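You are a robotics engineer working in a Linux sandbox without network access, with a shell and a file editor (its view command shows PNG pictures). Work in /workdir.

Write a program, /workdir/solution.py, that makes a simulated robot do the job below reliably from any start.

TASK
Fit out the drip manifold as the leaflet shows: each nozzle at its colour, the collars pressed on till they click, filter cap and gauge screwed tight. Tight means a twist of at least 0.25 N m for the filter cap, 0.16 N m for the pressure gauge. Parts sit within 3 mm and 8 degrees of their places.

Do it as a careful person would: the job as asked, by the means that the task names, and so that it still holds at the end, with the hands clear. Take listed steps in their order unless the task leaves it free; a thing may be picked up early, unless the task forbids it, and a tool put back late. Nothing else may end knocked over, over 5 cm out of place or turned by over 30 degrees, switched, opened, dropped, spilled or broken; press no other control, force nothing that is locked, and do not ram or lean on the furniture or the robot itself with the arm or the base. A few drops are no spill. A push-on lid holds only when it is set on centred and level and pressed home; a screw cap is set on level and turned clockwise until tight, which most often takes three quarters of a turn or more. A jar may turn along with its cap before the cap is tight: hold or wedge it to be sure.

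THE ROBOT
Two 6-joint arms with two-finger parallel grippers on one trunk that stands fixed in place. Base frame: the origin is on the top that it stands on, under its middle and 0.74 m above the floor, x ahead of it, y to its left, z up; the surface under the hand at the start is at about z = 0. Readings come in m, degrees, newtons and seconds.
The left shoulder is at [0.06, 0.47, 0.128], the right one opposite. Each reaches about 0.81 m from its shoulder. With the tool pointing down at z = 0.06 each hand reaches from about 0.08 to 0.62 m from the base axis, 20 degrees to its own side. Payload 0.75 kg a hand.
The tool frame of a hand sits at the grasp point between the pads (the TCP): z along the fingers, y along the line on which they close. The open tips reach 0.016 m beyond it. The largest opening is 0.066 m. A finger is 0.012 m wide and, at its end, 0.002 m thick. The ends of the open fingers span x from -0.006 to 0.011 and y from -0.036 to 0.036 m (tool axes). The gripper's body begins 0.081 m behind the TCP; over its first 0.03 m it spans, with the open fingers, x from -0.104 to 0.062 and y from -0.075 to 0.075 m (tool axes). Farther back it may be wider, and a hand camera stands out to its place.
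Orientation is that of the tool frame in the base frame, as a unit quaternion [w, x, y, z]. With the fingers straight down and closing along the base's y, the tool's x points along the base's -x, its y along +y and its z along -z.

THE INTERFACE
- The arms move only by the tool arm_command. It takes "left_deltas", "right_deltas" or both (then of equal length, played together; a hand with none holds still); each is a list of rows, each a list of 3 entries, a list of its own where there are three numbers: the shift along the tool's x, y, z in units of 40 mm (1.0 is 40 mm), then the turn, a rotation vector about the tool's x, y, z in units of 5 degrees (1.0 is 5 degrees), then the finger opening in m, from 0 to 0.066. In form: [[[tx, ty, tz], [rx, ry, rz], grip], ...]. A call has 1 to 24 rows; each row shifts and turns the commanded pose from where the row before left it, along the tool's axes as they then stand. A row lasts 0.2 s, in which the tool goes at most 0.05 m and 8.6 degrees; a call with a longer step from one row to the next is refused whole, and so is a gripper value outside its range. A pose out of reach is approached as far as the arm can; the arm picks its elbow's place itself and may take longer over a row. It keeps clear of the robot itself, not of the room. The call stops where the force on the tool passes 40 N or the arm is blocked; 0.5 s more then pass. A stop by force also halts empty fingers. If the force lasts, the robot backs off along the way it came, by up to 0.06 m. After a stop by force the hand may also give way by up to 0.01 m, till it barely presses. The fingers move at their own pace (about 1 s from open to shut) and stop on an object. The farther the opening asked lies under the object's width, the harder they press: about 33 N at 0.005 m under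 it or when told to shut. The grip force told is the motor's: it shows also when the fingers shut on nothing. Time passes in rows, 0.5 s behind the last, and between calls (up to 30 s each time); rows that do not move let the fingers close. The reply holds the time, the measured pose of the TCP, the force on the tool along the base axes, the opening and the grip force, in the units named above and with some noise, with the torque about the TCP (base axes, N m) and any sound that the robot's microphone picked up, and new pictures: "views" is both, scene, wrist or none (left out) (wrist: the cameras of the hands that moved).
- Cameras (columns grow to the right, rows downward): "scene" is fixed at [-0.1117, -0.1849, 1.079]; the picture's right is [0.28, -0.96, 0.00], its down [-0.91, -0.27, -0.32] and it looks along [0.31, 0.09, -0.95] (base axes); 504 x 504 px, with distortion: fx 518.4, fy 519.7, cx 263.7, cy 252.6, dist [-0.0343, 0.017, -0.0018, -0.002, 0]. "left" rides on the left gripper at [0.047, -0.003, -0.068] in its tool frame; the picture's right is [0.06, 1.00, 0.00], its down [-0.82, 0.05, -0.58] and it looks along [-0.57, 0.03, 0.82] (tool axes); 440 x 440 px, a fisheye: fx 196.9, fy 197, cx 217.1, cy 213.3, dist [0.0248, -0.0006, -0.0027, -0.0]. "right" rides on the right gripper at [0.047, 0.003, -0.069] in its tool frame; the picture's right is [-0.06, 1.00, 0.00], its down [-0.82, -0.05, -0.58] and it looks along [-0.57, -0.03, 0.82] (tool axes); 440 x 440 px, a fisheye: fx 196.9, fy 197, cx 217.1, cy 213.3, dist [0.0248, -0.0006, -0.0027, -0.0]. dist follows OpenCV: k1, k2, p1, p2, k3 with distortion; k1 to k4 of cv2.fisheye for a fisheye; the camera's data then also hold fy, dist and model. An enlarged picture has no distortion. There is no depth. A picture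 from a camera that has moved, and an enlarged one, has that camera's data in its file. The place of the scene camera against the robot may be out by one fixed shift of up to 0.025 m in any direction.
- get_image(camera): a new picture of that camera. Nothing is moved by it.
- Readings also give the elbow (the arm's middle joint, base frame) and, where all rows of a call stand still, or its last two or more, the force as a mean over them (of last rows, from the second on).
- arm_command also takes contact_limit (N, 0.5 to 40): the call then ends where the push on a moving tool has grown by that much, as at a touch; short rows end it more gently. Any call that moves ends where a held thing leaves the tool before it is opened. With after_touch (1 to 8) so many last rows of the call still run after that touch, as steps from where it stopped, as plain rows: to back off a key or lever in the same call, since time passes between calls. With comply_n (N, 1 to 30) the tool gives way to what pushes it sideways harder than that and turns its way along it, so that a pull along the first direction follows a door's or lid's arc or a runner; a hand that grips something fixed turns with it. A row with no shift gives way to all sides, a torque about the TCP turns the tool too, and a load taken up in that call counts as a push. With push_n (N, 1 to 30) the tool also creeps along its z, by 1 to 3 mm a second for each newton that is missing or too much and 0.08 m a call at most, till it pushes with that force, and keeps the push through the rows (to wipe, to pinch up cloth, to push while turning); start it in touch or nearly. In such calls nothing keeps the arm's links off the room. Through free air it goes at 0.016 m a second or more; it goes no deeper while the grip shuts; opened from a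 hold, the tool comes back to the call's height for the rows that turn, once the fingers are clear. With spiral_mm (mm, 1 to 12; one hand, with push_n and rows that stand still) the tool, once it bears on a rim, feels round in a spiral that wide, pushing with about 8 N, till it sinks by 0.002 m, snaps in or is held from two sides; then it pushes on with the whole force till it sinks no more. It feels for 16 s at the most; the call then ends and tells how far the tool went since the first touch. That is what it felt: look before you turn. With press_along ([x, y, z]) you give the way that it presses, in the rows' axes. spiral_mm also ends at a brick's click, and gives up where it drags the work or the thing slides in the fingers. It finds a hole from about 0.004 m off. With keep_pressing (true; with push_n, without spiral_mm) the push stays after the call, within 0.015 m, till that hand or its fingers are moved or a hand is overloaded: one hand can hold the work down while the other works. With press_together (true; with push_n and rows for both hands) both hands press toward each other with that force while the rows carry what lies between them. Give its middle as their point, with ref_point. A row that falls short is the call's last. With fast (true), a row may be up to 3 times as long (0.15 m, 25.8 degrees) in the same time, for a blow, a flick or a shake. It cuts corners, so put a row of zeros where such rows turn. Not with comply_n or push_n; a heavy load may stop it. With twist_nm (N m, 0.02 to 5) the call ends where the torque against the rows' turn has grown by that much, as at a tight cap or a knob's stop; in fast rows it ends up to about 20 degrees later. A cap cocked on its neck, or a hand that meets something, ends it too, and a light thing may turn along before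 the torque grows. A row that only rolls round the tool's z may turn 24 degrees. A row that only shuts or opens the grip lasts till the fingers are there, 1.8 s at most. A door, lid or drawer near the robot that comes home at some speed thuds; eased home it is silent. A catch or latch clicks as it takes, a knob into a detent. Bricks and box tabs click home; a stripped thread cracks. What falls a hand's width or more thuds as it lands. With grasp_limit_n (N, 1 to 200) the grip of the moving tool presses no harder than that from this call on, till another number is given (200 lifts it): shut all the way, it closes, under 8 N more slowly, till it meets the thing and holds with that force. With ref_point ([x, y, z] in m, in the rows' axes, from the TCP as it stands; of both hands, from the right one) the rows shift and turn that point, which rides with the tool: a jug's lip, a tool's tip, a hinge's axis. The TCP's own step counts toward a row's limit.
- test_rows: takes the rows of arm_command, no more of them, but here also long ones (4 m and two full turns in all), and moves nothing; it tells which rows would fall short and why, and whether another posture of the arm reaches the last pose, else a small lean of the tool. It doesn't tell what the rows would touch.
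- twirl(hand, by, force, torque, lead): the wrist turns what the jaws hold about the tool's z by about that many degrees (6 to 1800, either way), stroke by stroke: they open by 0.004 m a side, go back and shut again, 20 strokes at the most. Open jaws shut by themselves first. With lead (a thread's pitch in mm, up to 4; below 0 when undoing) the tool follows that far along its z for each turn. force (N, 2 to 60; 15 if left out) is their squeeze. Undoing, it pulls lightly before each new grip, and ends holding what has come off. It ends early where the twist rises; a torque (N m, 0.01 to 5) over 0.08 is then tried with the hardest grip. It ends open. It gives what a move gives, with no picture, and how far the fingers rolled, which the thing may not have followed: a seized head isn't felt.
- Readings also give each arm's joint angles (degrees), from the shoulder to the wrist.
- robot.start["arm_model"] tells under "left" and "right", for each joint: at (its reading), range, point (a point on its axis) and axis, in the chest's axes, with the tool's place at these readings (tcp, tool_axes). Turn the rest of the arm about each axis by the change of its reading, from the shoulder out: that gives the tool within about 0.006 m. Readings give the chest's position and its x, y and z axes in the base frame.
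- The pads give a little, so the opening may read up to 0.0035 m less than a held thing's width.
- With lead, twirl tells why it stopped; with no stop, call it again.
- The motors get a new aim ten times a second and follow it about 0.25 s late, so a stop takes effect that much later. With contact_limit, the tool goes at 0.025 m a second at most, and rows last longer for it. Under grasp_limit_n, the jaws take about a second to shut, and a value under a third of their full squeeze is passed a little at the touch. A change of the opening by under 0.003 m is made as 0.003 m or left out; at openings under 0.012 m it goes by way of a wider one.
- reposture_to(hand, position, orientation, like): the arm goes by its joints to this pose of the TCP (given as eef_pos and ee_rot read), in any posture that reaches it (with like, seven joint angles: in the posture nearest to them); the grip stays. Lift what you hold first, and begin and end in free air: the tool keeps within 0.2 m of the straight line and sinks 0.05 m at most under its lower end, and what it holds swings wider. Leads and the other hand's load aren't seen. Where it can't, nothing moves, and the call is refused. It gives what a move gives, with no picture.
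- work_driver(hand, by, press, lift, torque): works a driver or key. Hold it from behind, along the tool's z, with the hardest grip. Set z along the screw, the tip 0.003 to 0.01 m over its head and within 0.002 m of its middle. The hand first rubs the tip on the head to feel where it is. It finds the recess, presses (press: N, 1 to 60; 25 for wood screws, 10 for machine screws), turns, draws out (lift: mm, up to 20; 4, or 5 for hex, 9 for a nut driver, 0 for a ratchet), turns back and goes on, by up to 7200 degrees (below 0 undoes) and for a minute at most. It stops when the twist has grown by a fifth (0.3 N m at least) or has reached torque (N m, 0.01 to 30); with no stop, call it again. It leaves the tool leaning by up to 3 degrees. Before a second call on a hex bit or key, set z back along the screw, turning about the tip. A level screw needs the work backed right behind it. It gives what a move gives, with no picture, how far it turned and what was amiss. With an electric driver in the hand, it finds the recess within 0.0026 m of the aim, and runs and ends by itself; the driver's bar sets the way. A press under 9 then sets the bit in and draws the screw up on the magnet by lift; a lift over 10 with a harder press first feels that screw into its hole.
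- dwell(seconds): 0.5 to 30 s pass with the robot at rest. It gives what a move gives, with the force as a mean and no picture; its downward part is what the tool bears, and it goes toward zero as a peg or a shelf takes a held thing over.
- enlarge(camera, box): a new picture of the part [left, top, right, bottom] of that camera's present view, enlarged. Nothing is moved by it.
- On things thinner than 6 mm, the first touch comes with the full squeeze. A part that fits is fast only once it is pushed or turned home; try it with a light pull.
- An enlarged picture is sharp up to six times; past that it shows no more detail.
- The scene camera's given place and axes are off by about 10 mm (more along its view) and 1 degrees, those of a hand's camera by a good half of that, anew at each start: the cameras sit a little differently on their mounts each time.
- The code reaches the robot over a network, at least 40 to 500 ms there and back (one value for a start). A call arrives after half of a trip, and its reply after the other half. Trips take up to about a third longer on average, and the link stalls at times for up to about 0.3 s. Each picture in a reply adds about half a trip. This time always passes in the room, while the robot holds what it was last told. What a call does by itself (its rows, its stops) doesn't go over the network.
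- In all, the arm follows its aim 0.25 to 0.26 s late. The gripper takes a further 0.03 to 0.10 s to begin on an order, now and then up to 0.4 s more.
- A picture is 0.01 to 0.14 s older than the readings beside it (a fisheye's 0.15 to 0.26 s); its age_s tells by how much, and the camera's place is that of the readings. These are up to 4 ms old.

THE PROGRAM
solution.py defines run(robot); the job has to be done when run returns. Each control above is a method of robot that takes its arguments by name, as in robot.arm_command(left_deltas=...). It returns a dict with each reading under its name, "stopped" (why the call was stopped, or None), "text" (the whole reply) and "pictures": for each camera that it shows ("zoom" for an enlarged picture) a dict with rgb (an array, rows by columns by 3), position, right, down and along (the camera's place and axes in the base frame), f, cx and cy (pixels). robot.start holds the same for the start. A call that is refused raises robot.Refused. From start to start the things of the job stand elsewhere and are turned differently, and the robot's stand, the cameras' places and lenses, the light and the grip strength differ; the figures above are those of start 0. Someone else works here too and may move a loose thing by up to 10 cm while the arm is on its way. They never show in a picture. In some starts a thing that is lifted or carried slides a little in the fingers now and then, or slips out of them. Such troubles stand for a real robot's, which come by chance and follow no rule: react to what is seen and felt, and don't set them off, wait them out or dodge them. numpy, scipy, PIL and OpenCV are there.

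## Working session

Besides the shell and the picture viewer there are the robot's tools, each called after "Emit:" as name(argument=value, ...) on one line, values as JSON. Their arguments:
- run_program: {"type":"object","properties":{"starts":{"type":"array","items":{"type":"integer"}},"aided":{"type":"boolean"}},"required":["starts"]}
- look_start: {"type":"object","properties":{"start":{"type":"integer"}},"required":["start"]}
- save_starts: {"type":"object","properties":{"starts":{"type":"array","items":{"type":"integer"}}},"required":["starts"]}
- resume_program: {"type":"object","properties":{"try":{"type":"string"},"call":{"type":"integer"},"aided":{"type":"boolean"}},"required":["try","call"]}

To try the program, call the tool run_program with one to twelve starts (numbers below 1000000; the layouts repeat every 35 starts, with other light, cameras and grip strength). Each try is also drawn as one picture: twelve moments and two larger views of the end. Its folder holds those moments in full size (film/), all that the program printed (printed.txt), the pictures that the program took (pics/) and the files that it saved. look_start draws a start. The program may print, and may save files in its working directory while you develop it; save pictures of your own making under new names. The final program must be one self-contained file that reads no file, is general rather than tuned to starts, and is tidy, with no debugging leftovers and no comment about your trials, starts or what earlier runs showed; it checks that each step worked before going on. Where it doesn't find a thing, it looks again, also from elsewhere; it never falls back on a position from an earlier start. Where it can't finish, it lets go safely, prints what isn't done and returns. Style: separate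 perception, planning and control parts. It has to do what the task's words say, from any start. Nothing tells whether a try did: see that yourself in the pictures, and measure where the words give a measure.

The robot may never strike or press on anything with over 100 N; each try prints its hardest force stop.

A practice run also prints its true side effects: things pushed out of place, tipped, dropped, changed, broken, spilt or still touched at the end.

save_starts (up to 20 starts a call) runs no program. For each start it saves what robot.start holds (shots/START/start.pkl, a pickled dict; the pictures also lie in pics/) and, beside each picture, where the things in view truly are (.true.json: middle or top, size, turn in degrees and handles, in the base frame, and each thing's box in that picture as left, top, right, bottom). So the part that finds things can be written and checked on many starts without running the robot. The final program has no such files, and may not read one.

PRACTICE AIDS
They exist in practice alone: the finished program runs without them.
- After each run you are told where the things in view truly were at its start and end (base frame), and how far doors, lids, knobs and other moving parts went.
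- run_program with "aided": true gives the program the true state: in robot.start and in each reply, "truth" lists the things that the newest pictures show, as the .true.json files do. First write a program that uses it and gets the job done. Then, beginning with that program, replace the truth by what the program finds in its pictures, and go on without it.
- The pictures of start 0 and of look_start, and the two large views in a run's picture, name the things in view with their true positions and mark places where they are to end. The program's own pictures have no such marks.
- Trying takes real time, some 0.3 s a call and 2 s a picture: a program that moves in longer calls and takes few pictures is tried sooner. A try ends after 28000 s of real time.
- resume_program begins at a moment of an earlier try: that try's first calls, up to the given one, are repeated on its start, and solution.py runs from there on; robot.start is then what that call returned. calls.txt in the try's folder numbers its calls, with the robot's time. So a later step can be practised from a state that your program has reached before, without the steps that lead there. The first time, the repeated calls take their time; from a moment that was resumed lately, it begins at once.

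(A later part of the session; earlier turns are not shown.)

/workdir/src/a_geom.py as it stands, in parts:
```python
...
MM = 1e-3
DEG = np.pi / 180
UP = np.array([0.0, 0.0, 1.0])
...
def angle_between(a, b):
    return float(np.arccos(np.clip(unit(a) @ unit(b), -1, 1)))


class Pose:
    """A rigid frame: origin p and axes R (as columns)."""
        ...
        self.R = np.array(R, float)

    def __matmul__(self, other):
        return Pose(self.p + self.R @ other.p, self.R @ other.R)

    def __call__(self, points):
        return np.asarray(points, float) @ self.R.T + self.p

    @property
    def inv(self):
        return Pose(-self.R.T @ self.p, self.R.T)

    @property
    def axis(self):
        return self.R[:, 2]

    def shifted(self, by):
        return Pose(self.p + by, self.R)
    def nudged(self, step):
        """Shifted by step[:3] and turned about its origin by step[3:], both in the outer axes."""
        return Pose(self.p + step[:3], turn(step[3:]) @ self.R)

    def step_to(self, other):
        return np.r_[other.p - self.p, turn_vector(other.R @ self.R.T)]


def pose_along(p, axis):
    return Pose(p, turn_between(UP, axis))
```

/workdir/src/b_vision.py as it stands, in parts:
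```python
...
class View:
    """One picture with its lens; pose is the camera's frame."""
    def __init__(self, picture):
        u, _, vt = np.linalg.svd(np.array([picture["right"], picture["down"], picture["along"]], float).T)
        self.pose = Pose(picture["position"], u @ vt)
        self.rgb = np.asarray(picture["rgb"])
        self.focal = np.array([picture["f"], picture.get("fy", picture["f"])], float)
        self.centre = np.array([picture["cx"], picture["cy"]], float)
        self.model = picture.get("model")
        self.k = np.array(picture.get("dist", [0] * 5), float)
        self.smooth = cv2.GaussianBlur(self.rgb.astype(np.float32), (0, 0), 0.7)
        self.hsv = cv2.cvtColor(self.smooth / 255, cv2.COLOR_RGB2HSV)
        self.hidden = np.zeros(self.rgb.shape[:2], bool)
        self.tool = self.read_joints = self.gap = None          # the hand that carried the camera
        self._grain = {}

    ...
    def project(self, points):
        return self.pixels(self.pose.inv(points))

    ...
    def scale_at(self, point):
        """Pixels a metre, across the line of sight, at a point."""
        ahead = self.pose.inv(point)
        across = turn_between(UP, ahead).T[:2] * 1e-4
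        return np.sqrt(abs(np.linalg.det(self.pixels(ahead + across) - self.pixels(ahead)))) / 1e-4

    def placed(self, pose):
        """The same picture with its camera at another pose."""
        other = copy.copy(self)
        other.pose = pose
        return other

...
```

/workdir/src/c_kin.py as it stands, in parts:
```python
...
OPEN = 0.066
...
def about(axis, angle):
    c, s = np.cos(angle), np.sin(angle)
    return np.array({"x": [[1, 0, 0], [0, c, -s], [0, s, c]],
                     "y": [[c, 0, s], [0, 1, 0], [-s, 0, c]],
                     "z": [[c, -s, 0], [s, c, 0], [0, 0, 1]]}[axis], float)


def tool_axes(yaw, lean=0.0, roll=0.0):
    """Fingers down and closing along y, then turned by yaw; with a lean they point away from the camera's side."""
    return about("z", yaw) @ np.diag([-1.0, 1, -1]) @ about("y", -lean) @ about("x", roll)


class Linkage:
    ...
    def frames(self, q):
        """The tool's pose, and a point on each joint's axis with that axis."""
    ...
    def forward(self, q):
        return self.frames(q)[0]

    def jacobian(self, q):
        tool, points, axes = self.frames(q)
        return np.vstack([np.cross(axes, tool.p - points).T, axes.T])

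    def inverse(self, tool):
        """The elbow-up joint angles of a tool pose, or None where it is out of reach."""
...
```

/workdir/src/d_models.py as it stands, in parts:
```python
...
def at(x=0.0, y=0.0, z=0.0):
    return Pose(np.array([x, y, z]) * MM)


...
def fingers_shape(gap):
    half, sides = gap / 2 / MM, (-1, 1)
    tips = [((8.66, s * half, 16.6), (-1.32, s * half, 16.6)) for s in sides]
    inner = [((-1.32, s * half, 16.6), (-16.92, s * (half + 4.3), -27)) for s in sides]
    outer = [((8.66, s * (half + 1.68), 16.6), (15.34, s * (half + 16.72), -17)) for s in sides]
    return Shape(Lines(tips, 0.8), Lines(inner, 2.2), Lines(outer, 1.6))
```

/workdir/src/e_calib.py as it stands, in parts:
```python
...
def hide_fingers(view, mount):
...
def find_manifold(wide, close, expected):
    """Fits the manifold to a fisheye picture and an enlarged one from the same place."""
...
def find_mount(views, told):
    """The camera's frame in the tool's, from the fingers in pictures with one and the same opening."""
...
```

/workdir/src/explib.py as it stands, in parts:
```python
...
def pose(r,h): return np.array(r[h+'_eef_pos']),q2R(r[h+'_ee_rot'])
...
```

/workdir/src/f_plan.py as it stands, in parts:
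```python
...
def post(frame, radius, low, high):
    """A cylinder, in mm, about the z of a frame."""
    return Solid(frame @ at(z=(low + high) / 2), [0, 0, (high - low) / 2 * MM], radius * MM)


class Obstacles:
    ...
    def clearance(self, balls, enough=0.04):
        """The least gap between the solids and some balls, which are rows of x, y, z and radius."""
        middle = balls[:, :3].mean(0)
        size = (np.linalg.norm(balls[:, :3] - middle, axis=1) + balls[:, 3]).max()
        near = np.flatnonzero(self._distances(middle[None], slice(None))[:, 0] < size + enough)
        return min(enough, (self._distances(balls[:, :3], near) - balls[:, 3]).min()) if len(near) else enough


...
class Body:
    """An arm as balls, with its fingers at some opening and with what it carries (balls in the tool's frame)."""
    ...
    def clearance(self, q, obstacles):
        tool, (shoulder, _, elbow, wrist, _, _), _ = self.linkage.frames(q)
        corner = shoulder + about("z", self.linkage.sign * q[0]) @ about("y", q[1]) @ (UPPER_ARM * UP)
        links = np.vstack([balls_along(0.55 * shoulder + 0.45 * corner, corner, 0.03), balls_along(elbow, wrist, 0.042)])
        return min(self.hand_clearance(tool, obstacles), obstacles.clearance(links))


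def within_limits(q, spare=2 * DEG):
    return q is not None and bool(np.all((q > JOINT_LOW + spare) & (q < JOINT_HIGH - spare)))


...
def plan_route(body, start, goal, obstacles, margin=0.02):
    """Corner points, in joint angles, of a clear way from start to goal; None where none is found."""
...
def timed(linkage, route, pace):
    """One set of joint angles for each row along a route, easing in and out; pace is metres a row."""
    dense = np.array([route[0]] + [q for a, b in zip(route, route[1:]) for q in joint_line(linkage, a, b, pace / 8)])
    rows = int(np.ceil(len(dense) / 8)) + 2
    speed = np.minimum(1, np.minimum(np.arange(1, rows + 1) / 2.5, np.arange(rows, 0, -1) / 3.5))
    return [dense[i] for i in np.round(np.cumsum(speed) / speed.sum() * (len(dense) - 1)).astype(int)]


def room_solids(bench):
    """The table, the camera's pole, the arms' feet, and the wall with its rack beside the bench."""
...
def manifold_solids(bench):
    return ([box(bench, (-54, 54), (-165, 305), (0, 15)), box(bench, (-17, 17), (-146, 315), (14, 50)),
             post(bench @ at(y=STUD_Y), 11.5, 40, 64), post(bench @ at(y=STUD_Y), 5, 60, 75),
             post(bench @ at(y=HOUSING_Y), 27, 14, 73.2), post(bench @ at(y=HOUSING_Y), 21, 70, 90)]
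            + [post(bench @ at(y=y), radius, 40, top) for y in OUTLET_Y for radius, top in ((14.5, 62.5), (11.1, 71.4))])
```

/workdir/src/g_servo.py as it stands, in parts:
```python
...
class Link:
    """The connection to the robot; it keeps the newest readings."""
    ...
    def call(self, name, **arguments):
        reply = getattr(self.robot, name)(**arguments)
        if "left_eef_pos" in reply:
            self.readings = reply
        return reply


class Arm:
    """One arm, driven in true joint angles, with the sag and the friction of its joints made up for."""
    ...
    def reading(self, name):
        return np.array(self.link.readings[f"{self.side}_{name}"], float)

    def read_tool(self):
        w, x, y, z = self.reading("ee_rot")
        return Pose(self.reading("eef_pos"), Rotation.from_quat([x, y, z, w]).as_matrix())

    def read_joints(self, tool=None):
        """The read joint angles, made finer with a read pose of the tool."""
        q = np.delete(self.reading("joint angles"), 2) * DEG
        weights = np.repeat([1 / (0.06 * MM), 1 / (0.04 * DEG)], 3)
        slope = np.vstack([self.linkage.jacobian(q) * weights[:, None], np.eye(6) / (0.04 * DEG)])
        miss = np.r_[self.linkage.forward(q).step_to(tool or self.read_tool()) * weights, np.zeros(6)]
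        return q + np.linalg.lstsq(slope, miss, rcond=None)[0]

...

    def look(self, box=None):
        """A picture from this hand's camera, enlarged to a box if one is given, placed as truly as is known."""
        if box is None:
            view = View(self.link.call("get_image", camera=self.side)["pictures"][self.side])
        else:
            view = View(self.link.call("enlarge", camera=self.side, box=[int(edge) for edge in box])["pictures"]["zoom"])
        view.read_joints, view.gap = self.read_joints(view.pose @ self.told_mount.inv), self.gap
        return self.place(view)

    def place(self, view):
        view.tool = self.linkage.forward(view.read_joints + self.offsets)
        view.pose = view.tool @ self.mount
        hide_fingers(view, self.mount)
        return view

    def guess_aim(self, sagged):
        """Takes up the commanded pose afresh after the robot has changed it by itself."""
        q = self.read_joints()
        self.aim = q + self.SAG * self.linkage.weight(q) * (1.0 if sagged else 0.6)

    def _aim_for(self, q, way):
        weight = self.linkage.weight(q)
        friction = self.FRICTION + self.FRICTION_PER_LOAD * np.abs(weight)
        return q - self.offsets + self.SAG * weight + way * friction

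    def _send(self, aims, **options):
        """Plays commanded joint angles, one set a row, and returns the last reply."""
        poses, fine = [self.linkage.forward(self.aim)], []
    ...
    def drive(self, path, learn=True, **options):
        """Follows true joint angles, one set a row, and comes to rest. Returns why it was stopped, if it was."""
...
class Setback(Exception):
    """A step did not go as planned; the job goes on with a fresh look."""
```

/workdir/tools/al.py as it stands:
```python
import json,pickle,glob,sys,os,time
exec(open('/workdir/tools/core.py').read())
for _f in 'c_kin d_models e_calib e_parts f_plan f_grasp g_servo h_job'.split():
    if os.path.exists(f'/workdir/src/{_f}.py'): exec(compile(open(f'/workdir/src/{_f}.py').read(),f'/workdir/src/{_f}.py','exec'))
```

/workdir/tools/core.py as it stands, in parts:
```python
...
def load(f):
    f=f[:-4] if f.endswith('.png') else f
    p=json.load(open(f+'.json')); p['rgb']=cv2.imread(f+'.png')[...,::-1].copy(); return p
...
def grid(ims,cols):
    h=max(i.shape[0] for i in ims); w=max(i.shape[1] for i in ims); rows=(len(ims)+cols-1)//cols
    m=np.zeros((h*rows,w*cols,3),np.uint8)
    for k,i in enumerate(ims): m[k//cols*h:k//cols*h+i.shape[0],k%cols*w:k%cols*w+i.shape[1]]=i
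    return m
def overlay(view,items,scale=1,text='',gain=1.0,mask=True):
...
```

```bash
cd /workdir; python - <<'E'
s=open('src/g_servo.py').read()
a=s.index("    def read_joints"); b=s.index("    @property\n    def joints")
s=s[:a]+'''    def rough_joints(self):
        return np.delete(self.reading("joint angles"), 2) * DEG

    def read_joints(self, q=None, tool=None):
        """The read joint angles, made finer with the read pose of the tool."""
        if q is None:
            q, tool = self.rough_joints(), self.read_tool()
        weights = np.repeat([1 / (0.06 * MM), 1 / (0.04 * DEG)], 3)
        slope = np.vstack([self.linkage.jacobian(q) * weights[:, None], np.eye(6) / (0.06 * DEG)])
        miss = np.r_[self.linkage.forward(q).step_to(tool) * weights, np.zeros(6)]
        return q + np.linalg.lstsq(slope, miss, rcond=None)[0]

'''+s[b:]
a=s.index("    def look("); b=s.index("    def guess_aim")
s=s[:a]+'''    def look(self, box=None):
        """A picture from this hand's camera, enlarged to a box if one is given, placed as truly as is known."""
        if box is None:
            view = View(self.link.call("get_image", camera=self.side)["pictures"][self.side])
        else:
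            box = np.clip(np.round(box), 0, len(self.lens.rgb)).astype(int).tolist()
            view = View(self.link.call("enlarge", camera=self.side, box=box)["pictures"]["zoom"])
        view.told, view.joints, view.gap = view.pose, self.rough_joints(), self.gap
        return self.place(view)

    def look_at(self, points, radius):
        """An enlarged picture of all that lies within a radius of some points."""
        lens = self.lens.placed(self.tool @ self.mount)
        points = np.atleast_2d(points)
        pixels, sizes = lens.project(points), np.array([[radius * lens.scale_at(point)] for point in points])
        low, high = (pixels - sizes).min(0), (pixels + sizes).max(0)
        middle, half = np.clip((low + high) / 2, 45, len(lens.rgb) - 45), np.clip(np.max(high - low) / 2, 36, 130)
        return self.look(np.r_[middle - half, middle + half])

    def place(self, view):
        view.joints = self.read_joints(view.joints, view.told @ self.told_mount.inv)
        view.tool = self.linkage.forward(view.joints + self.offsets)
        view.pose = view.tool @ self.mount
        hide_fingers(view, self.mount)
        return view

'''+s[b:]
open('src/g_servo.py','w').write(s)
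s=open('src/b_vision.py').read()
s=s.replace("self.tool = self.read_joints = self.gap = None          # the hand that carried the camera","self.told = self.joints = self.tool = self.gap = None       # the state of the hand that carried the camera")
open('src/b_vision.py','w').write(s)
E
cat > src/h_job.py <<'E'


# ----------------------------------------------------------------------------
# The job
# ----------------------------------------------------------------------------

WIDE = (97, 10, 337, 250)           # the part of a hand's picture that the fingers leave free

# Where the left hand looks at the manifold from, in its frame: x, y, z in mm, then yaw, lean and roll in degrees.
SIGHTING_POSES = [(0, 60, 175, -60, 20, 0), (30, 200, 190, -100, 0, 0), (-40, 110, 160, -20, 25, 20),
                  (40, 130, 165, -125, -10, -20), (-30, 230, 200, -80, -20, 15), (20, 150, 165, 30, -10, 0),
                  (-10, 100, 145, -50, 0, -15), (0, 190, 220, 0, 10, 20)]


class Cell:
    """The two arms at the bench, and what is known to stand on it."""

    def __init__(self, robot):
        self.link = Link(robot)
        self.left, self.right = Arm(self.link, "left"), Arm(self.link, "right")
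        self.arms = (self.left, self.right)
        self.bench = None                   # the manifold's frame
        self.fixtures = []

    def obstacles(self, arm, more=()):
        other = self.right if arm is self.left else self.left
        tool, (_, _, elbow, wrist, _, _), _ = other.linkage.frames(other.joints)
        solids = [post(tool, 110, -210, -55), post(tool, 60, -60, 20),
                  post(pose_along(elbow, wrist - elbow), 50, -30, 330)]
        solids += room_solids(self.bench) + self.fixtures + list(more)
        return Obstacles(solids + (manifold_solids(self.bench) if self.bench is not None else []))

    def travel(self, arm, tool, margin=0.02):
        """Takes a hand to a pose by a clear way."""
        goal = arm.linkage.inverse(tool)
        if not within_limits(goal):
            raise Setback("a pose is out of reach")
        route = plan_route(Body(arm.linkage, arm.opening), arm.joints, goal, self.obstacles(arm), margin)
        if route is None:
            raise Setback("no clear way was found")
        if arm.drive(timed(arm.linkage, route, 0.04)):
            raise Setback("the arm met something on its way")

    def park(self, arm):
        self.travel(arm, Pose(arm.linkage.shoulder * [1, 1, 0] + [0.33, 0, 0.26], tool_axes(0)))

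    def sight_manifold(self, arm, tool, sightings, views):
        self.travel(arm, tool, 0.04)
        read = arm.read_tool()
        wide, close = arm.look(), arm.look(WIDE)
        views.append((arm, wide, close, read))
        fit = find_manifold(wide, close, self.bench)
        if fit is not None:
            sightings.append((arm, wide, wide.pose.inv @ fit.pose))
        return fit

    def calibrate(self):
        """Finds the manifold, and by it and by the fingers how the arms truly stand against their readings."""
        sightings, views, fingers = [], [], {}
        for arm in self.arms:
            self.park(arm)
        for arm in self.arms:
            side = -arm.linkage.sign
            for x, y, z in ((0.3, 0.03, 0.21), (0.3, 0.2, 0.28), (0.22, 0.0, 0.25), (0.38, 0.1, 0.25)):
                fit = self.sight_manifold(arm, Pose([x, side * (y + 0.04 * (side < 0)), z], tool_axes(0, 0, -side * 10 * DEG)), sightings, views)
                if fit is not None:
                    self.solve([arm], sightings, {}, self.bench or fit.pose)
                    break
            else:
                raise Setback("the manifold was not found")
            for x, y, z, yaw, lean, roll in SIGHTING_POSES:
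                tool = self.bench @ Pose(at(x, y if side > 0 else 90 - y, z).p, tool_axes(side * yaw * DEG, lean * DEG, side * roll * DEG))
                if within_limits(arm.linkage.inverse(tool)):
                    self.sight_manifold(arm, tool, sightings, views)
            own = [item for item in views if item[0] is arm]
            steps = [arm.told_mount.step_to(read.inv @ wide.told) for _, wide, _, read in own]
            arm.told_mount = arm.told_mount.nudged(np.mean(steps, axis=0))
            fingers[arm] = find_mount([item[1] for item in own] + [arm.look((117, 130, 317, 330))], arm.told_mount)
            arm.mount = fingers[arm].pose.inv
            self.park(arm)
        self.solve(self.arms, sightings, fingers, self.bench)
        sightings = []
        for arm, wide, close, _ in views:
            fit = find_manifold(arm.place(wide), arm.place(close), self.bench)
            if fit is not None:
                sightings.append((arm, wide, wide.pose.inv @ fit.pose))
        errors = self.solve(self.arms, sightings, fingers, self.bench)
        self.report = errors, [f.support for f in fingers.values()]
        return [close for _, _, close, _ in views]

    def solve(self, arms, sightings, fingers, bench):
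        own = [(arm, arm.place(view).joints, seen) for arm, view, seen in sightings if arm in arms]
        self.bench, errors = calibrate(arms, own, fingers, bench)
        return errors
E
cat > src/dev.py <<'E'


# ---------------- development only ----------------
import pickle, time, traceback
np.set_printoptions(precision=2,suppress=True,linewidth=200)
class Log:
    def __init__(s,robot): s.r=robot; s.log=[]; s.start=robot.start; s.Refused=robot.Refused; s.extra={}; s.add('start',{},robot.start)
    def add(s,n,k,r):
        d={a:b for a,b in r.items() if a!='pictures'}
        d['pictures']={c:{a:b for a,b in p.items() if a!='rgb'} for c,p in (r.get('pictures') or {}).items()}
        s.log.append((n,k,d))
    def __getattr__(s,n):
        def f(**k):
            r=getattr(s.r,n)(**k); s.add(n,k,r); return r
        return f
    def save(s,cell=None):
        pickle.dump(s.log,open('log.pkl','wb'))
        if cell is not None and cell.bench is not None:
            P=lambda p:(p.p,p.R)
            s.extra.update(bench=P(cell.bench),arms={a.side:(a.offsets,P(a.mount),P(a.told_mount)) for a in cell.arms})
        pickle.dump(s.extra,open('extra.pkl','wb'))
E
cat > src/x_run.py <<'E'
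def run(robot):
    rb=Log(robot); c=Cell(rb)
    try:
        c.fixtures=[box(Pose([0.47,0,0],about('y',30*DEG)),(0,20),(-220,240),(0,320))]
        t=time.process_time(); c.calibrate(); print('cpu',round(time.process_time()-t),'bench',c.bench.p*1e3,round(c.bench.R[1,0]*57.3,2),c.report[0].round(1),np.round(c.report[1],2))
        for a in c.arms: print(a.offsets*57.3,a.told_mount.step_to(a.mount)*[1e3,1e3,1e3,57.3,57.3,57.3])
        rb.extra['survey']=len(rb.log)
        for a,P in ((c.left,[(.2,.33,.2,-40),(.22,.1,.2,-60),(.42,.12,.2,-45),(.45,.35,.2,-15)]),(c.right,[(.2,-.2,.19,60),(.29,-.42,.17,10),(.46,-.42,.2,5),(.44,-.2,.2,35),(.38,-.03,.2,50)])):
            for x,y,z,yaw in P:
                c.travel(a,Pose([x,y,z],tool_axes(yaw*DEG,-8*DEG if x<.3 else 5*DEG))); a.look(WIDE); a.look()
            c.park(a)
        rb.get_image(camera='scene')
    except Exception: print(traceback.format_exc()[-700:])
    finally: rb.save(c)
E
./mk.sh a_geom.py b_vision.py c_kin.py d_models.py e_calib.py f_plan.py g_servo.py h_job.py dev.py x_run.py
cd tools; python - <<'E'
from al import *
d=pickle.load(open('../shots/0/start.pkl','rb')); r=type('r',(),{'start':d}); c=Cell(r); c.bench=Pose([.312,-.091,0])
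c.fixtures=[box(Pose([0.47,0,0],about('y',30*DEG)),(0,20),(-220,240),(0,320))]
for arm in c.arms:
    side=-arm.linkage.sign; B=Body(arm.linkage,OPEN); O=c.obstacles(arm,[]); O=Obstacles(room_solids(c.bench)+manifold_solids(c.bench)+c.fixtures)
    T=[Pose([x,side*(y+.04*(side<0)),z],tool_axes(0,0,-side*10*DEG)) for x,y,z in((0.3, 0.03, 0.21), (0.3, 0.2, 0.28), (0.22, 0.0, 0.25), (0.38, 0.1, 0.25))]
    T+=[c.bench @ Pose(at(x, y if side > 0 else 90 - y, z).p, tool_axes(side * yaw * DEG, lean * DEG, side * roll * DEG)) for x, y, z, yaw, lean, roll in SIGHTING_POSES]
    T+=[Pose([x,y,z],tool_axes(yaw*DEG,-8*DEG if x<.3 else 5*DEG)) for x,y,z,yaw in ([(.2,.33,.2,-40),(.22,.1,.2,-60),(.42,.12,.2,-45),(.45,.35,.2,-15)] if side>0 else [(.2,-.2,.19,60),(.29,-.42,.17,10),(.46,-.42,.2,5),(.44,-.2,.2,35),(.38,-.03,.2,50)])]
    for t in T:
        q=arm.linkage.inverse(t); t0=time.time(); print(arm.side,t.axis.round(2),None if q is None else ((q/DEG).round(),within_limits(q),round(B.clearance(q,O),3),round(time.time()-t0,4)))
E
```

```text
left [ 0.    0.17 -0.98] (array([ 63.,  44.,  26.,  -5., 119.,  61.]), False, 0.04, 0.0008)
left [ 0.    0.17 -0.98] (array([ 52.,   7.,  72.,  -7., 109.,  50.]), True, 0.04, 0.0005)
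left [ 0.    0.17 -0.98] None
left [ 0.    0.17 -0.98] None
left [ 0.17 -0.3  -0.94] (array([64., 28., 63., -1., 70.,  4.]), True, 0.04, 0.0006)
left [ 0.  0. -1.] (array([ 52.,  20.,  70.,  -0.,  90., -48.]), True, 0.04, 0.0005)
left [ 0.26 -0.46 -0.85] (array([66.,  9., 97., -4., 42., 44.]), True, 0.04, 0.0007)
left [ 0.37 -0.06 -0.93] (array([ 63.,  23.,  73., -19.,  71., -60.]), True, 0.04, 0.0006)
left [-0.31  0.28 -0.91] (array([ 54.,  25.,  64.,   5., 116., -22.]), True, 0.04, 0.0004)
left [-0.15 -0.09 -0.98] (array([52., 29., 61., 10., 91., 83.]), True, 0.04, 0.0004)
left [ 0.2   0.17 -0.97] (array([ 68.,  39.,  49., -14.,  97.,  17.]), True, 0.04, 0.0004)
left [ 0.16 -0.34 -0.93] (array([54.,  3., 91.,  4., 64., 51.]), True, 0.04, 0.0003)
left [-0.11  0.09 -0.99] (array([ 44., -25., 120.,   1.,  93.,   4.]), True, 0.04, 0.0003)
left [-0.07  0.12 -0.99] (array([66., 14., 77.,  1., 97.,  6.]), True, 0.04, 0.0004)
left [ 0.06 -0.06 -1.  ] (array([44., 26., 58.,  0., 90., -1.]), True, 0.04, 0.0004)
left [ 0.08 -0.02 -1.  ] (array([17.,  6., 88., -0., 81.,  2.]), True, 0.04, 0.0003)
right [ 0.   -0.17 -0.98] (array([ 61.,  30.,  51.,  -5., 108.,  60.]), True, 0.04, 0.0004)
right [ 0.   -0.17 -0.98] (array([ 48.,   0.,  80.,  -7., 107.,  46.]), True, 0.04, 0.0002)
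right [ 0.   -0.17 -0.98] (array([ 71.,  31.,  41.,  -4., 118.,  70.]), True, 0.04, 0.0004)
right [ 0.   -0.17 -0.98] (array([ 49.,  29.,  44.,  -7., 114.,  46.]), True, 0.04, 0.0003)
right [ 0.17  0.3  -0.94] (array([58., 11., 88.,  1., 61., -2.]), True, 0.04, 0.0004)
right [ 0.  0. -1.] (array([ 44.,   6.,  90.,   0.,  84., -56.]), True, 0.04, 0.0004)
right [ 0.26  0.46 -0.85] (array([ 59.,  -6., 115.,   1.,  39.,  34.]), True, 0.04, 0.0004)
right [ 0.37  0.06 -0.93] (array([ 56.,   8.,  95., -18.,  63., -64.]), True, 0.04, 0.0004)
right [-0.31 -0.28 -0.91] (array([ 46.,  10.,  86.,   2., 109., -31.]), True, 0.04, 0.0004)
right [-0.15  0.09 -0.98] (array([45., 14., 84., 10., 84., 74.]), True, 0.04, 0.0004)
right [ 0.2  -0.17 -0.97] (array([ 63.,  19.,  81., -15.,  83.,  15.]), True, 0.04, 0.0004)
right [ 0.16  0.34 -0.93] (array([ 44., -10., 106.,   9.,  64.,  40.]), True, np.float64(0.032), 0.0003)
right [-0.07 -0.12 -0.99] (array([ 62.,  -5., 103.,   0.,  90.,   2.]), True, 0.04, 0.0004)
right [-0.14 -0.02 -0.99] (array([ 12., -17., 119.,   0.,  86.,   2.]), True, np.float64(0.034), 0.0003)
right [ 0.09  0.01 -1.  ] (array([ 7.,  5., 89., -0., 81.,  2.]), True, 0.04, 0.0003)
right [ 0.07  0.05 -1.  ] (array([35., 18., 71., -0., 86.,  0.]), True, 0.04, 0.0003)
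right [ 0.06  0.07 -1.  ] (array([ 54.,  40.,  35.,  -0., 100.,   4.]), True, 0.04, 0.0004)
```

```bash
cd /workdir; python - <<'E'
s=open('src/h_job.py').read()
s=s.replace("""for x, y, z in ((0.3, 0.03, 0.21), (0.3, 0.2, 0.28), (0.22, 0.0, 0.25), (0.38, 0.1, 0.25)):
                fit = self.sight_manifold(arm, Pose([x, side * (y + 0.04 * (side < 0)), z], tool_axes(0, 0, -side * 10 * DEG)), sightings, views)""","""for x, y, z in ((0.3, 0.03, 0.21), (0.3, 0.15, 0.28), (0.22, 0.05, 0.25), (0.38, 0.1, 0.25)):
                fit = self.sight_manifold(arm, Pose([x, side * (y + 0.08 * (side < 0)), z], tool_axes(0, 0, side * 15 * DEG)), sightings, views)""")
s=s.replace("(0, 190, 220, 0, 10, 20)]","(-30, 170, 200, -55, 15, 32)]")
open('src/h_job.py','w').write(s)
E
./mk.sh a_geom.py b_vision.py c_kin.py d_models.py e_calib.py f_plan.py g_servo.py h_job.py dev.py x_run.py
```

```text
(no output)
```

Emit:
run_program(starts=[1,16], aided=true)

```text
start 1: the program ran to its end; ended at 156 s after 90 calls; force stops 0; side effects: none; picture: runs/011_start1/film.png
truly, at the start (base frame, m): green nozzle middle [0.219, -0.348, 0.029], turned -114.0 degrees; red nozzle middle [0.173, -0.279, 0.008], turned 84.0 degrees; red nozzle middle [0.282, -0.329, 0.029], turned -114.0 degrees; yellow nozzle middle [0.425, -0.475, 0.026], turned -100.0 degrees; green nozzle middle [0.265, -0.368, 0.029], turned -114.0 degrees; yellow nozzle middle [0.317, -0.433, 0.008], turned 66.0 degrees; filter screen middle [0.185, 0.241, 0.031], turned -67.0 degrees; sealing ring middle [0.445, 0.341, 0.019], turned -102.0 degrees; lock collar middle [0.41, 0.0, 0.008], turned -53.0 degrees; lock collar middle [0.429, -0.119, 0.008], turned 41.0 degrees; lock collar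 middle [0.435, -0.197, 0.008], turned -10.0 degrees; lock collar middle [0.585, -0.28, 0.008], turned 158.0 degrees; lock collar middle [0.464, -0.282, 0.008], turned -121.0 degrees; lock collar middle [0.516, -0.38, 0.008], turned -94.0 degrees; filter cap middle [0.291, 0.383, 0.024], turned -53.0 degrees; pressure gauge middle [0.435, 0.206, 0.018], turned -175.0 degrees
truly, at the end (base frame, m): green nozzle middle [0.219, -0.348, 0.029], turned -114.0 degrees; red nozzle middle [0.173, -0.279, 0.008], turned 84.0 degrees; red nozzle middle [0.282, -0.329, 0.029], turned -114.0 degrees; yellow nozzle middle [0.425, -0.475, 0.026], turned -100.0 degrees; green nozzle middle [0.265, -0.368, 0.029], turned -114.0 degrees; yellow nozzle middle [0.317, -0.433, 0.008], turned 66.0 degrees; filter screen middle [0.185, 0.241, 0.031], turned -67.0 degrees; sealing ring middle [0.445, 0.341, 0.019], turned -102.0 degrees; lock collar middle [0.41, 0.0, 0.008], turned -53.0 degrees; lock collar middle [0.429, -0.119, 0.008], turned 41.0 degrees; lock collar middle [0.435, -0.197, 0.008], turned -10.0 degrees; lock collar middle [0.585, -0.28, 0.008], turned 158.0 degrees; lock collar middle [0.464, -0.282, 0.008], turned -121.0 degrees; lock collar middle [0.516, -0.38, 0.008], turned -94.0 degrees; filter cap middle [0.291, 0.383, 0.024], turned -53.0 degrees; pressure gauge middle [0.435, 0.206, 0.018], turned -175.0 degrees
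cpu 20 bench [301.72 -91.64   0.  ] -0.36 [0.8 0.5 0.8 0.8 0.6 1.2 0.7 0.8 1.1 0.6 0.4 0.6 0.6 0.4 0.7 0.5 0.9 1. ] [0.83 0.86]
[ 0.5  -0.15  0.66 -0.    0.11  2.04] [-0.06  3.86  1.54  0.3  -0.04 -0.41]
[-0.74  0.31  0.1   0.85  2.8  -5.71] [-5.47 -0.14 -7.08 -0.46 -0.29  0.06]

start 16: the program ran to its end; ended at 162 s after 90 calls; force stops 0; side effects: none; picture: runs/011_start16/film.png
truly, at the start (base frame, m): green nozzle middle [0.088, -0.287, 0.026], turned 50.0 degrees; red nozzle middle [0.219, -0.381, 0.029], turned -83.0 degrees; red nozzle middle [0.268, -0.375, 0.029], turned -83.0 degrees; yellow nozzle middle [0.255, -0.53, 0.026], turned -172.0 degrees; green nozzle middle [0.274, -0.416, 0.029], turned -83.0 degrees; yellow nozzle middle [0.279, -0.458, 0.029], turned -83.0 degrees; filter screen middle [0.341, -0.029, 0.031], turned -48.0 degrees; sealing ring middle [0.378, 0.309, 0.019], turned -62.0 degrees; lock collar middle [0.388, -0.131, 0.008], turned -152.0 degrees; lock collar middle [0.385, -0.2, 0.008], turned 14.0 degrees; lock collar middle [0.398, -0.284, 0.008], turned -89.0 degrees; lock collar middle [0.448, -0.339, 0.008], turned 0.0 degrees; lock collar middle [0.35, -0.35, 0.008], turned -173.0 degrees; lock collar middle [0.4, -0.551, 0.008], turned 97.0 degrees; filter cap middle [0.258, 0.391, 0.024], turned 115.0 degrees; pressure gauge middle [0.394, 0.232, 0.025], turned -130.0 degrees
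truly, at the end (base frame, m): green nozzle middle [0.088, -0.287, 0.026], turned 50.0 degrees; red nozzle middle [0.219, -0.381, 0.029], turned -83.0 degrees; red nozzle middle [0.268, -0.375, 0.029], turned -83.0 degrees; yellow nozzle middle [0.255, -0.53, 0.026], turned -172.0 degrees; green nozzle middle [0.274, -0.416, 0.029], turned -83.0 degrees; yellow nozzle middle [0.279, -0.458, 0.029], turned -83.0 degrees; filter screen middle [0.341, -0.029, 0.031], turned -48.0 degrees; sealing ring middle [0.378, 0.309, 0.019], turned -62.0 degrees; lock collar middle [0.388, -0.131, 0.008], turned -152.0 degrees; lock collar middle [0.385, -0.2, 0.008], turned 14.0 degrees; lock collar middle [0.398, -0.284, 0.008], turned -89.0 degrees; lock collar middle [0.448, -0.339, 0.008], turned 0.0 degrees; lock collar middle [0.35, -0.35, 0.008], turned -173.0 degrees; lock collar middle [0.4, -0.551, 0.008], turned 97.0 degrees; filter cap middle [0.258, 0.391, 0.024], turned 115.0 degrees; pressure gauge middle [0.394, 0.232, 0.025], turned -130.0 degrees
cpu 20 bench [ 260.61 -142.2     0.  ] -0.19 [0.6 0.4 0.6 0.5 0.5 1.1 0.8 0.5 0.5 0.5 0.6 0.3 0.5 0.6 0.4 0.6 0.8 0.5] [0.6  0.87]
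[ 0.16  0.49 -0.21  0.36 -0.71  2.2 ] [-6.06  5.06 11.89  0.04 -0.18 -0.56]
[ 0.4   0.37  0.18 -2.13 -0.35  2.11] [-4.6   4.15  0.89  0.36 -0.72  0.54]
```

```bash
cd /workdir/tools; cat >> al.py <<'E'
class Run:
    """views of a run, placed by its final calibration"""
    def __init__(s,run):
        s.dir=glob.glob(f'/workdir/runs/{run}')[0]; s.log=L=pickle.load(open(s.dir+'/log.pkl','rb')); s.extra=X=pickle.load(open(s.dir+'/extra.pkl','rb'))
        st=dict(L[0][2]); st['pictures']={c:load(f'{s.dir}/pics/000_{c}') for c in ('left','right') if os.path.exists(f'{s.dir}/pics/000_{c}.png')}
        for c in ('left','right'):
            if c not in st['pictures']: st['pictures'][c]=load(f'/workdir/shots/0/pics/000_{c}')
        s.cell=Cell(type('r',(),{'start':st})); s.bench=s.cell.bench=Pose(*X['bench']); s.arms={a.side:a for a in s.cell.arms}
        for h,(o,m,t) in X['arms'].items(): a=s.arms[h]; a.offsets,a.mount,a.told_mount=o,Pose(*m),Pose(*t)
        fs=sorted((f for f in glob.glob(s.dir+'/pics/*.png') if '/000_' not in f),key=lambda f:int(os.path.basename(f).split('_')[0])); s.pics=[]; last=L[0][2]; i=0; s.truth=L[0][2].get('truth')
        for j,(n,k,d) in enumerate(L[1:],1):
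            if 'left_eef_pos' in d: last=d
            for c in d['pictures']:
                if i<len(fs): s.pics.append(dict(file=fs[i],hand=k.get('camera',c),read=last,call=j,truth=d.get('truth'),zoom=c=='zoom')); i+=1
    def view(s,i):
        p=s.pics[i]; v=View(load(p['file']))
        if p['hand']=='scene': return v
        a=s.arms[p['hand']]; a.link.readings=p['read']; v.told,v.joints,v.gap=v.pose,a.rough_joints(),a.gap; v.hand=p['hand']
        return a.place(v)
    def after(s,key,zoom=True): return [i for i,p in enumerate(s.pics) if p['call']>=s.extra[key] and p['zoom']==zoom and p['hand']!='scene']
def show(v,items,scale=1,text='',gain=1.3): return overlay(v,[(S,v.pose.inv@P) for S,P in items],scale,text,gain)
E
python - <<'E'
from al import *
R=Run('011_start16'); print(R.truth[0]); ims=[]
for i in [0,5,18]+R.after('survey'):
    v=R.view(i); ims.append(show(v,[(MANIFOLD,R.bench)] if i<18 else [],1,str(i)))
    if i in (0,18): v.hidden[:]=False; ims[-1]=show(v,[(fingers_shape(v.gap),v.tool)],1,str(i))
save('../v/a.png',grid(ims,4))
E
```

```text
{'name': 'green nozzle', 'centre': [0.088, -0.287, 0.026], 'size': [0.021, 0.021, 0.052], 'yaw': 50.0, 'tilt': 0, 'foot_top_z': [0.0, 0.052]}
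```

View /workdir/v/a.png

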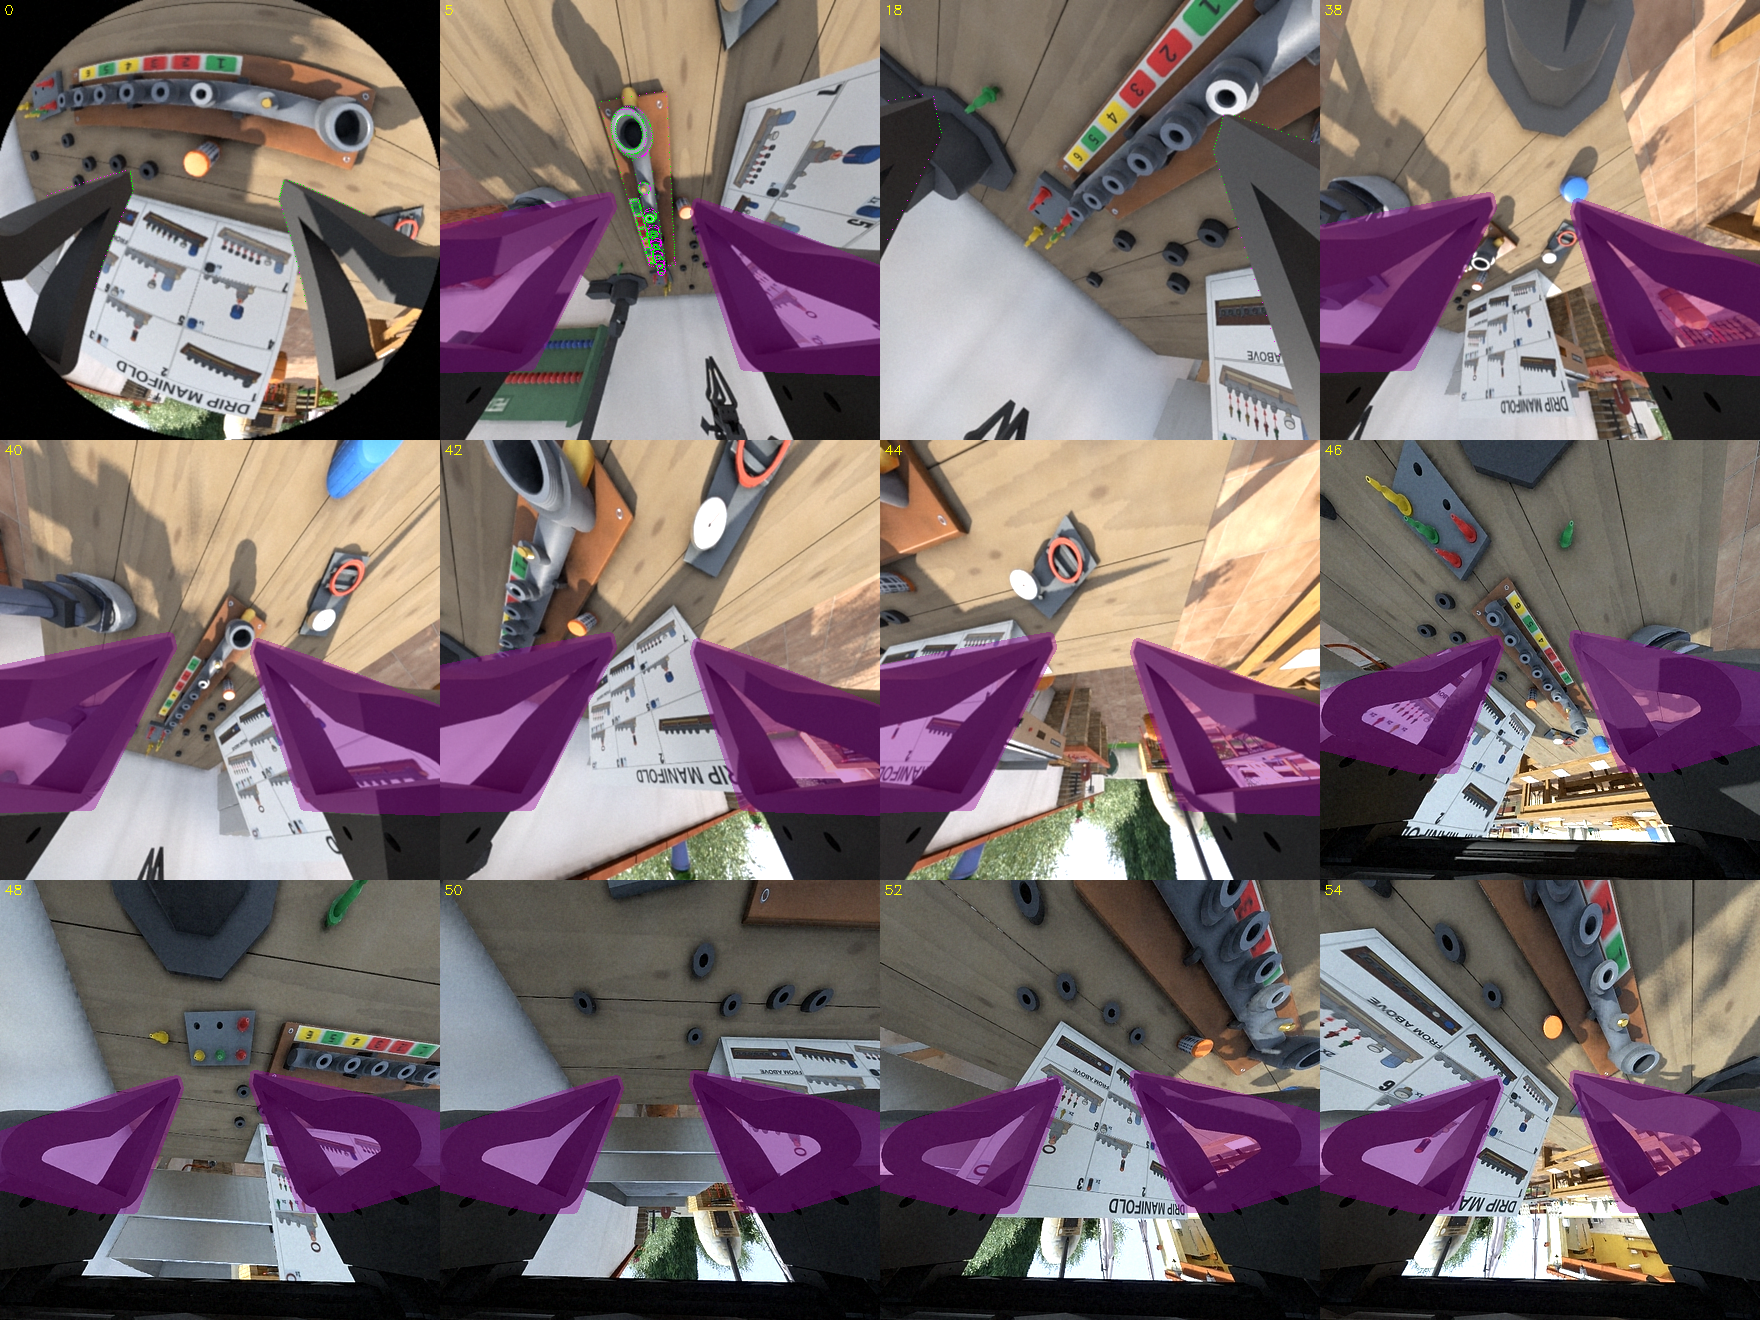

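```bash
cd /workdir; sed -i 's/WIDE = (97, 10, 337, 250) /WIDE = (122, 40, 312, 200)/' src/h_job.py; cat >> src/dev.py <<'E'
def resumed(robot,run):
    d='/workdir/runs/'+run; L=pickle.load(open(d+'/log.pkl','rb')); X=pickle.load(open(d+'/extra.pkl','rb'))
    rb=Log(robot); rb.start={**L[0][2],**robot.start,'pictures':pickle.load(open('/workdir/shots/0/start.pkl','rb'))['pictures']}; rb.log=[]; rb.add('start',{},rb.start)
    rb.start.update(rb.dwell(seconds=0.5),pictures=rb.start['pictures'],truth=L[0][2].get('truth')); c=Cell(rb); c.bench=Pose(*X['bench'])
    for a in c.arms: o,m,t=X['arms'][a.side]; a.offsets,a.mount,a.told_mount=o,Pose(*m),Pose(*t)
    return rb,c
def truth_solids(T,skip=None):
    out=[]
    for t in T:
        if t is skip: continue
        P=Pose(t['centre'],about('z',t['yaw']*DEG)); s=np.array(t['size'])*1e3/2
        out.append(box(P,(-s[0],s[0]),(-s[1],s[1]),(-s[2],s[2])) if t['name'] in('nozzle block','parts board') else post(P,s[0] if t['tilt']<20 else 28,-s[2],s[2]))
    return out
E
cat > src/x_run.py <<'E'
def run(robot):
    rb,c=resumed(robot,'011_start1'); T=rb.start['truth']; rng=np.random.default_rng(0)
    try:
        c.fixtures=[box(Pose([0.47,0,0],about('y',30*DEG)),(0,20),(-220,240),(0,320))]+truth_solids(T)+[box(Pose([.25,-.37,0]),(-80,80),(-80,80),(0,16)),box(Pose([.445,.3,0]),(-50,50),(-80,80),(0,22))]
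        rb.extra['shots']=[]
        B=c.bench
        jobs=[(c.left,n,np.array(t['centre']),r) for n,r in(('filter screen',.04),('filter cap',.04),('sealing ring',.036),('pressure gauge',.033)) for t in T if t['name']==n]
        jobs+=[(c.left,'housing',B([0,.2544,.07]),.042),(c.left,'stud',B([0,.1778,.066]),.025),(c.left,'outlet',B([0,.115,.062]),.025),None]
        jobs+=[(c.right,n,np.array(T[i]['centre']),r) for n,i,r in(('lying',1,.033),('lying2',5,.033),('nozzle',3,.033),('nozzle2',2,.033),('collar',10,.024))]
        for job in jobs:
            if job is None: c.park(c.left); continue
            a,name,X,r=job; O=c.obstacles(a); body=Body(a.linkage,OPEN); got=[]
            for k in range(3000):
                R=tool_axes(rng.uniform(-3.1,3.1),rng.uniform(-25,55)*DEG,rng.uniform(-20,20)*DEG); d=R@about('y',-22*DEG)@UP
                P=Pose(X-d*rng.uniform(.125,.16)-R@a.mount.p,R); q=a.linkage.inverse(P)
                if within_limits(q,8*DEG) and all(angle_between(d,e)>35*DEG for e in got) and body.clearance(q,O)>.018 and (d[2]>-.55 or len(got)>0 or k>1500):
                    try: c.travel(a,P)
                    except Setback as e: print(name,e); continue
                    got.append(d); a.look_at(X,r); rb.extra['shots'].append((name,X,len(rb.log)-1))
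                    if len(got)==4: break
    except Exception: print(traceback.format_exc()[-700:])
    finally: rb.save(c)
E
cat > mk.sh <<'E'
#!/bin/bash
# usage: mk.sh [extra files] -> solution.py
cd /workdir/src; cat $(ls a_geom.py b_vision.py c_kin.py d_models.py e_calib.py e_parts.py f_plan.py f_grasp.py g_servo.py h_job.py i_steps.py 2>/dev/null) "$@" > ../solution.py; python -m py_compile ../solution.py
E
./mk.sh dev.py x_run.py; tail -3 runs/011_start1/calls.txt
```

```text
88 151.6 s get_image
89 155.9 s arm_command
90 156.0 s get_image
```

Emit:
resume_program(try="011_start1", call=90, aided=true)

```text
start 1: the program ran to its end; ended at 477 s after 121 calls; force stops 0; side effects: none; picture: runs/012_start1/film.png
truly, at the start (base frame, m): green nozzle middle [0.219, -0.348, 0.029], turned -114.0 degrees; red nozzle middle [0.173, -0.279, 0.008], turned 84.0 degrees; red nozzle middle [0.282, -0.329, 0.029], turned -114.0 degrees; yellow nozzle middle [0.425, -0.475, 0.026], turned -100.0 degrees; green nozzle middle [0.265, -0.368, 0.029], turned -114.0 degrees; yellow nozzle middle [0.317, -0.433, 0.008], turned 66.0 degrees; filter screen middle [0.185, 0.241, 0.031], turned -67.0 degrees; sealing ring middle [0.445, 0.341, 0.019], turned -102.0 degrees; lock collar middle [0.41, 0.0, 0.008], turned -53.0 degrees; lock collar middle [0.429, -0.119, 0.008], turned 41.0 degrees; lock collar middle [0.435, -0.197, 0.008], turned -10.0 degrees; lock collar middle [0.585, -0.28, 0.008], turned 158.0 degrees; lock collar middle [0.464, -0.282, 0.008], turned -121.0 degrees; lock collar middle [0.516, -0.38, 0.008], turned -94.0 degrees; filter cap middle [0.291, 0.383, 0.024], turned -53.0 degrees; pressure gauge middle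 [0.435, 0.206, 0.018], turned -175.0 degrees
truly, at the end (base frame, m): green nozzle middle [0.219, -0.348, 0.029], turned -114.0 degrees; red nozzle middle [0.173, -0.279, 0.008], turned 84.0 degrees; red nozzle middle [0.282, -0.329, 0.029], turned -114.0 degrees; yellow nozzle middle [0.425, -0.475, 0.026], turned -100.0 degrees; green nozzle middle [0.265, -0.368, 0.029], turned -114.0 degrees; yellow nozzle middle [0.317, -0.433, 0.008], turned 66.0 degrees; filter screen middle [0.185, 0.241, 0.031], turned -67.0 degrees; sealing ring middle [0.445, 0.341, 0.019], turned -102.0 degrees; lock collar middle [0.41, 0.0, 0.008], turned -53.0 degrees; lock collar middle [0.462, -0.061, 0.008], turned 65.0 degrees; lock collar middle [0.435, -0.197, 0.008], turned -10.0 degrees; lock collar middle [0.585, -0.28, 0.008], turned 158.0 degrees; lock collar middle [0.464, -0.282, 0.008], turned -121.0 degrees; lock collar middle [0.516, -0.38, 0.008], turned -94.0 degrees; filter cap middle [0.291, 0.383, 0.024], turned -53.0 degrees; pressure gauge middle [0.435, 0.206, 0.018], turned -175.0 degrees
```

```bash
cd /workdir/tools; ls ../runs/012_start1/pics | head -4; python - <<'E'
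from al import *
R=Run('012_start1'); print(len(R.pics),len(R.extra['shots']),[s[0] for s in R.extra['shots']][::4])
prev=None
for j,(n,k,d) in enumerate(R.log):
    if 'right_eef_pos' in d: last=d
    for t in d.get('truth') or []:
        if t['name']=='lock collar' and abs(t['centre'][0]-.462)<.002 and abs(t['centre'][1]+.061)<.002 and prev is None: prev=j; print('moved seen at',j,last['left_eef_pos'],last['right_eef_pos'])
for j,(n,k,d) in enumerate(R.log):
    if n=='arm_command' and prev-14<j<=prev: print(j,d['left_eef_pos'],d['right_eef_pos'],[t['centre'][:2] for t in R.log[j+1][2].get('truth') or [] if t['name']=='lock collar'])
ims=[]
for i,s in enumerate(R.extra['shots']):
    v=R.view(i); ims.append(cv2.resize(show(v,[],1,f'{i} {s[0]}'),(240,240),interpolation=cv2.INTER_AREA))
save('../v/a.png',grid(ims,8))
E
```

```text
109_scene.json
109_scene.png
114_zoom.json
114_zoom.png
48 48 ['filter screen', 'filter cap', 'sealing ring', 'pressure gauge', 'housing', 'stud', 'outlet', 'lying', 'lying2', 'nozzle', 'nozzle2', 'collar']
moved seen at 113 [0.393, 0.4745, 0.2648] [0.4279, -0.132, 0.0542]
101 [0.3929, 0.4744, 0.2645] [0.4496, -0.4762, 0.0931] [[0.41, 0.0], [0.429, -0.119], [0.435, -0.197], [0.585, -0.28], [0.464, -0.282], [0.516, -0.38]]
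103 [0.3929, 0.4744, 0.2646] [0.3981, -0.4009, 0.0988] [[0.41, 0.0], [0.429, -0.119], [0.435, -0.197], [0.585, -0.28], [0.464, -0.282], [0.516, -0.38]]
104 [0.3928, 0.4744, 0.2646] [0.3492, -0.3516, 0.0539] [[0.41, 0.0], [0.429, -0.119], [0.435, -0.197], [0.585, -0.28], [0.464, -0.282], [0.516, -0.38]]
106 [0.3928, 0.4744, 0.2646] [0.3084, -0.3237, 0.101] [[0.41, 0.0], [0.429, -0.119], [0.435, -0.197], [0.585, -0.28], [0.464, -0.282], [0.516, -0.38]]
107 [0.3928, 0.4744, 0.2646] [0.2915, -0.3128, 0.0885] [[0.41, 0.0], [0.429, -0.119], [0.435, -0.197], [0.585, -0.28], [0.464, -0.282], [0.516, -0.38]]
109 [0.3928, 0.4744, 0.2646] [0.2756, -0.3171, 0.0779] [[0.41, 0.0], [0.429, -0.119], [0.435, -0.197], [0.585, -0.28], [0.464, -0.282], [0.516, -0.38]]
111 [0.393, 0.4745, 0.2648] [0.2673, -0.2829, 0.0613] [[0.41, 0.0], [0.429, -0.119], [0.435, -0.197], [0.585, -0.28], [0.464, -0.282], [0.516, -0.38]]
113 [0.393, 0.4745, 0.2648] [0.4279, -0.132, 0.0542] [[0.41, 0.0], [0.462, -0.061], [0.435, -0.197], [0.585, -0.28], [0.464, -0.282], [0.516, -0.38]]
```

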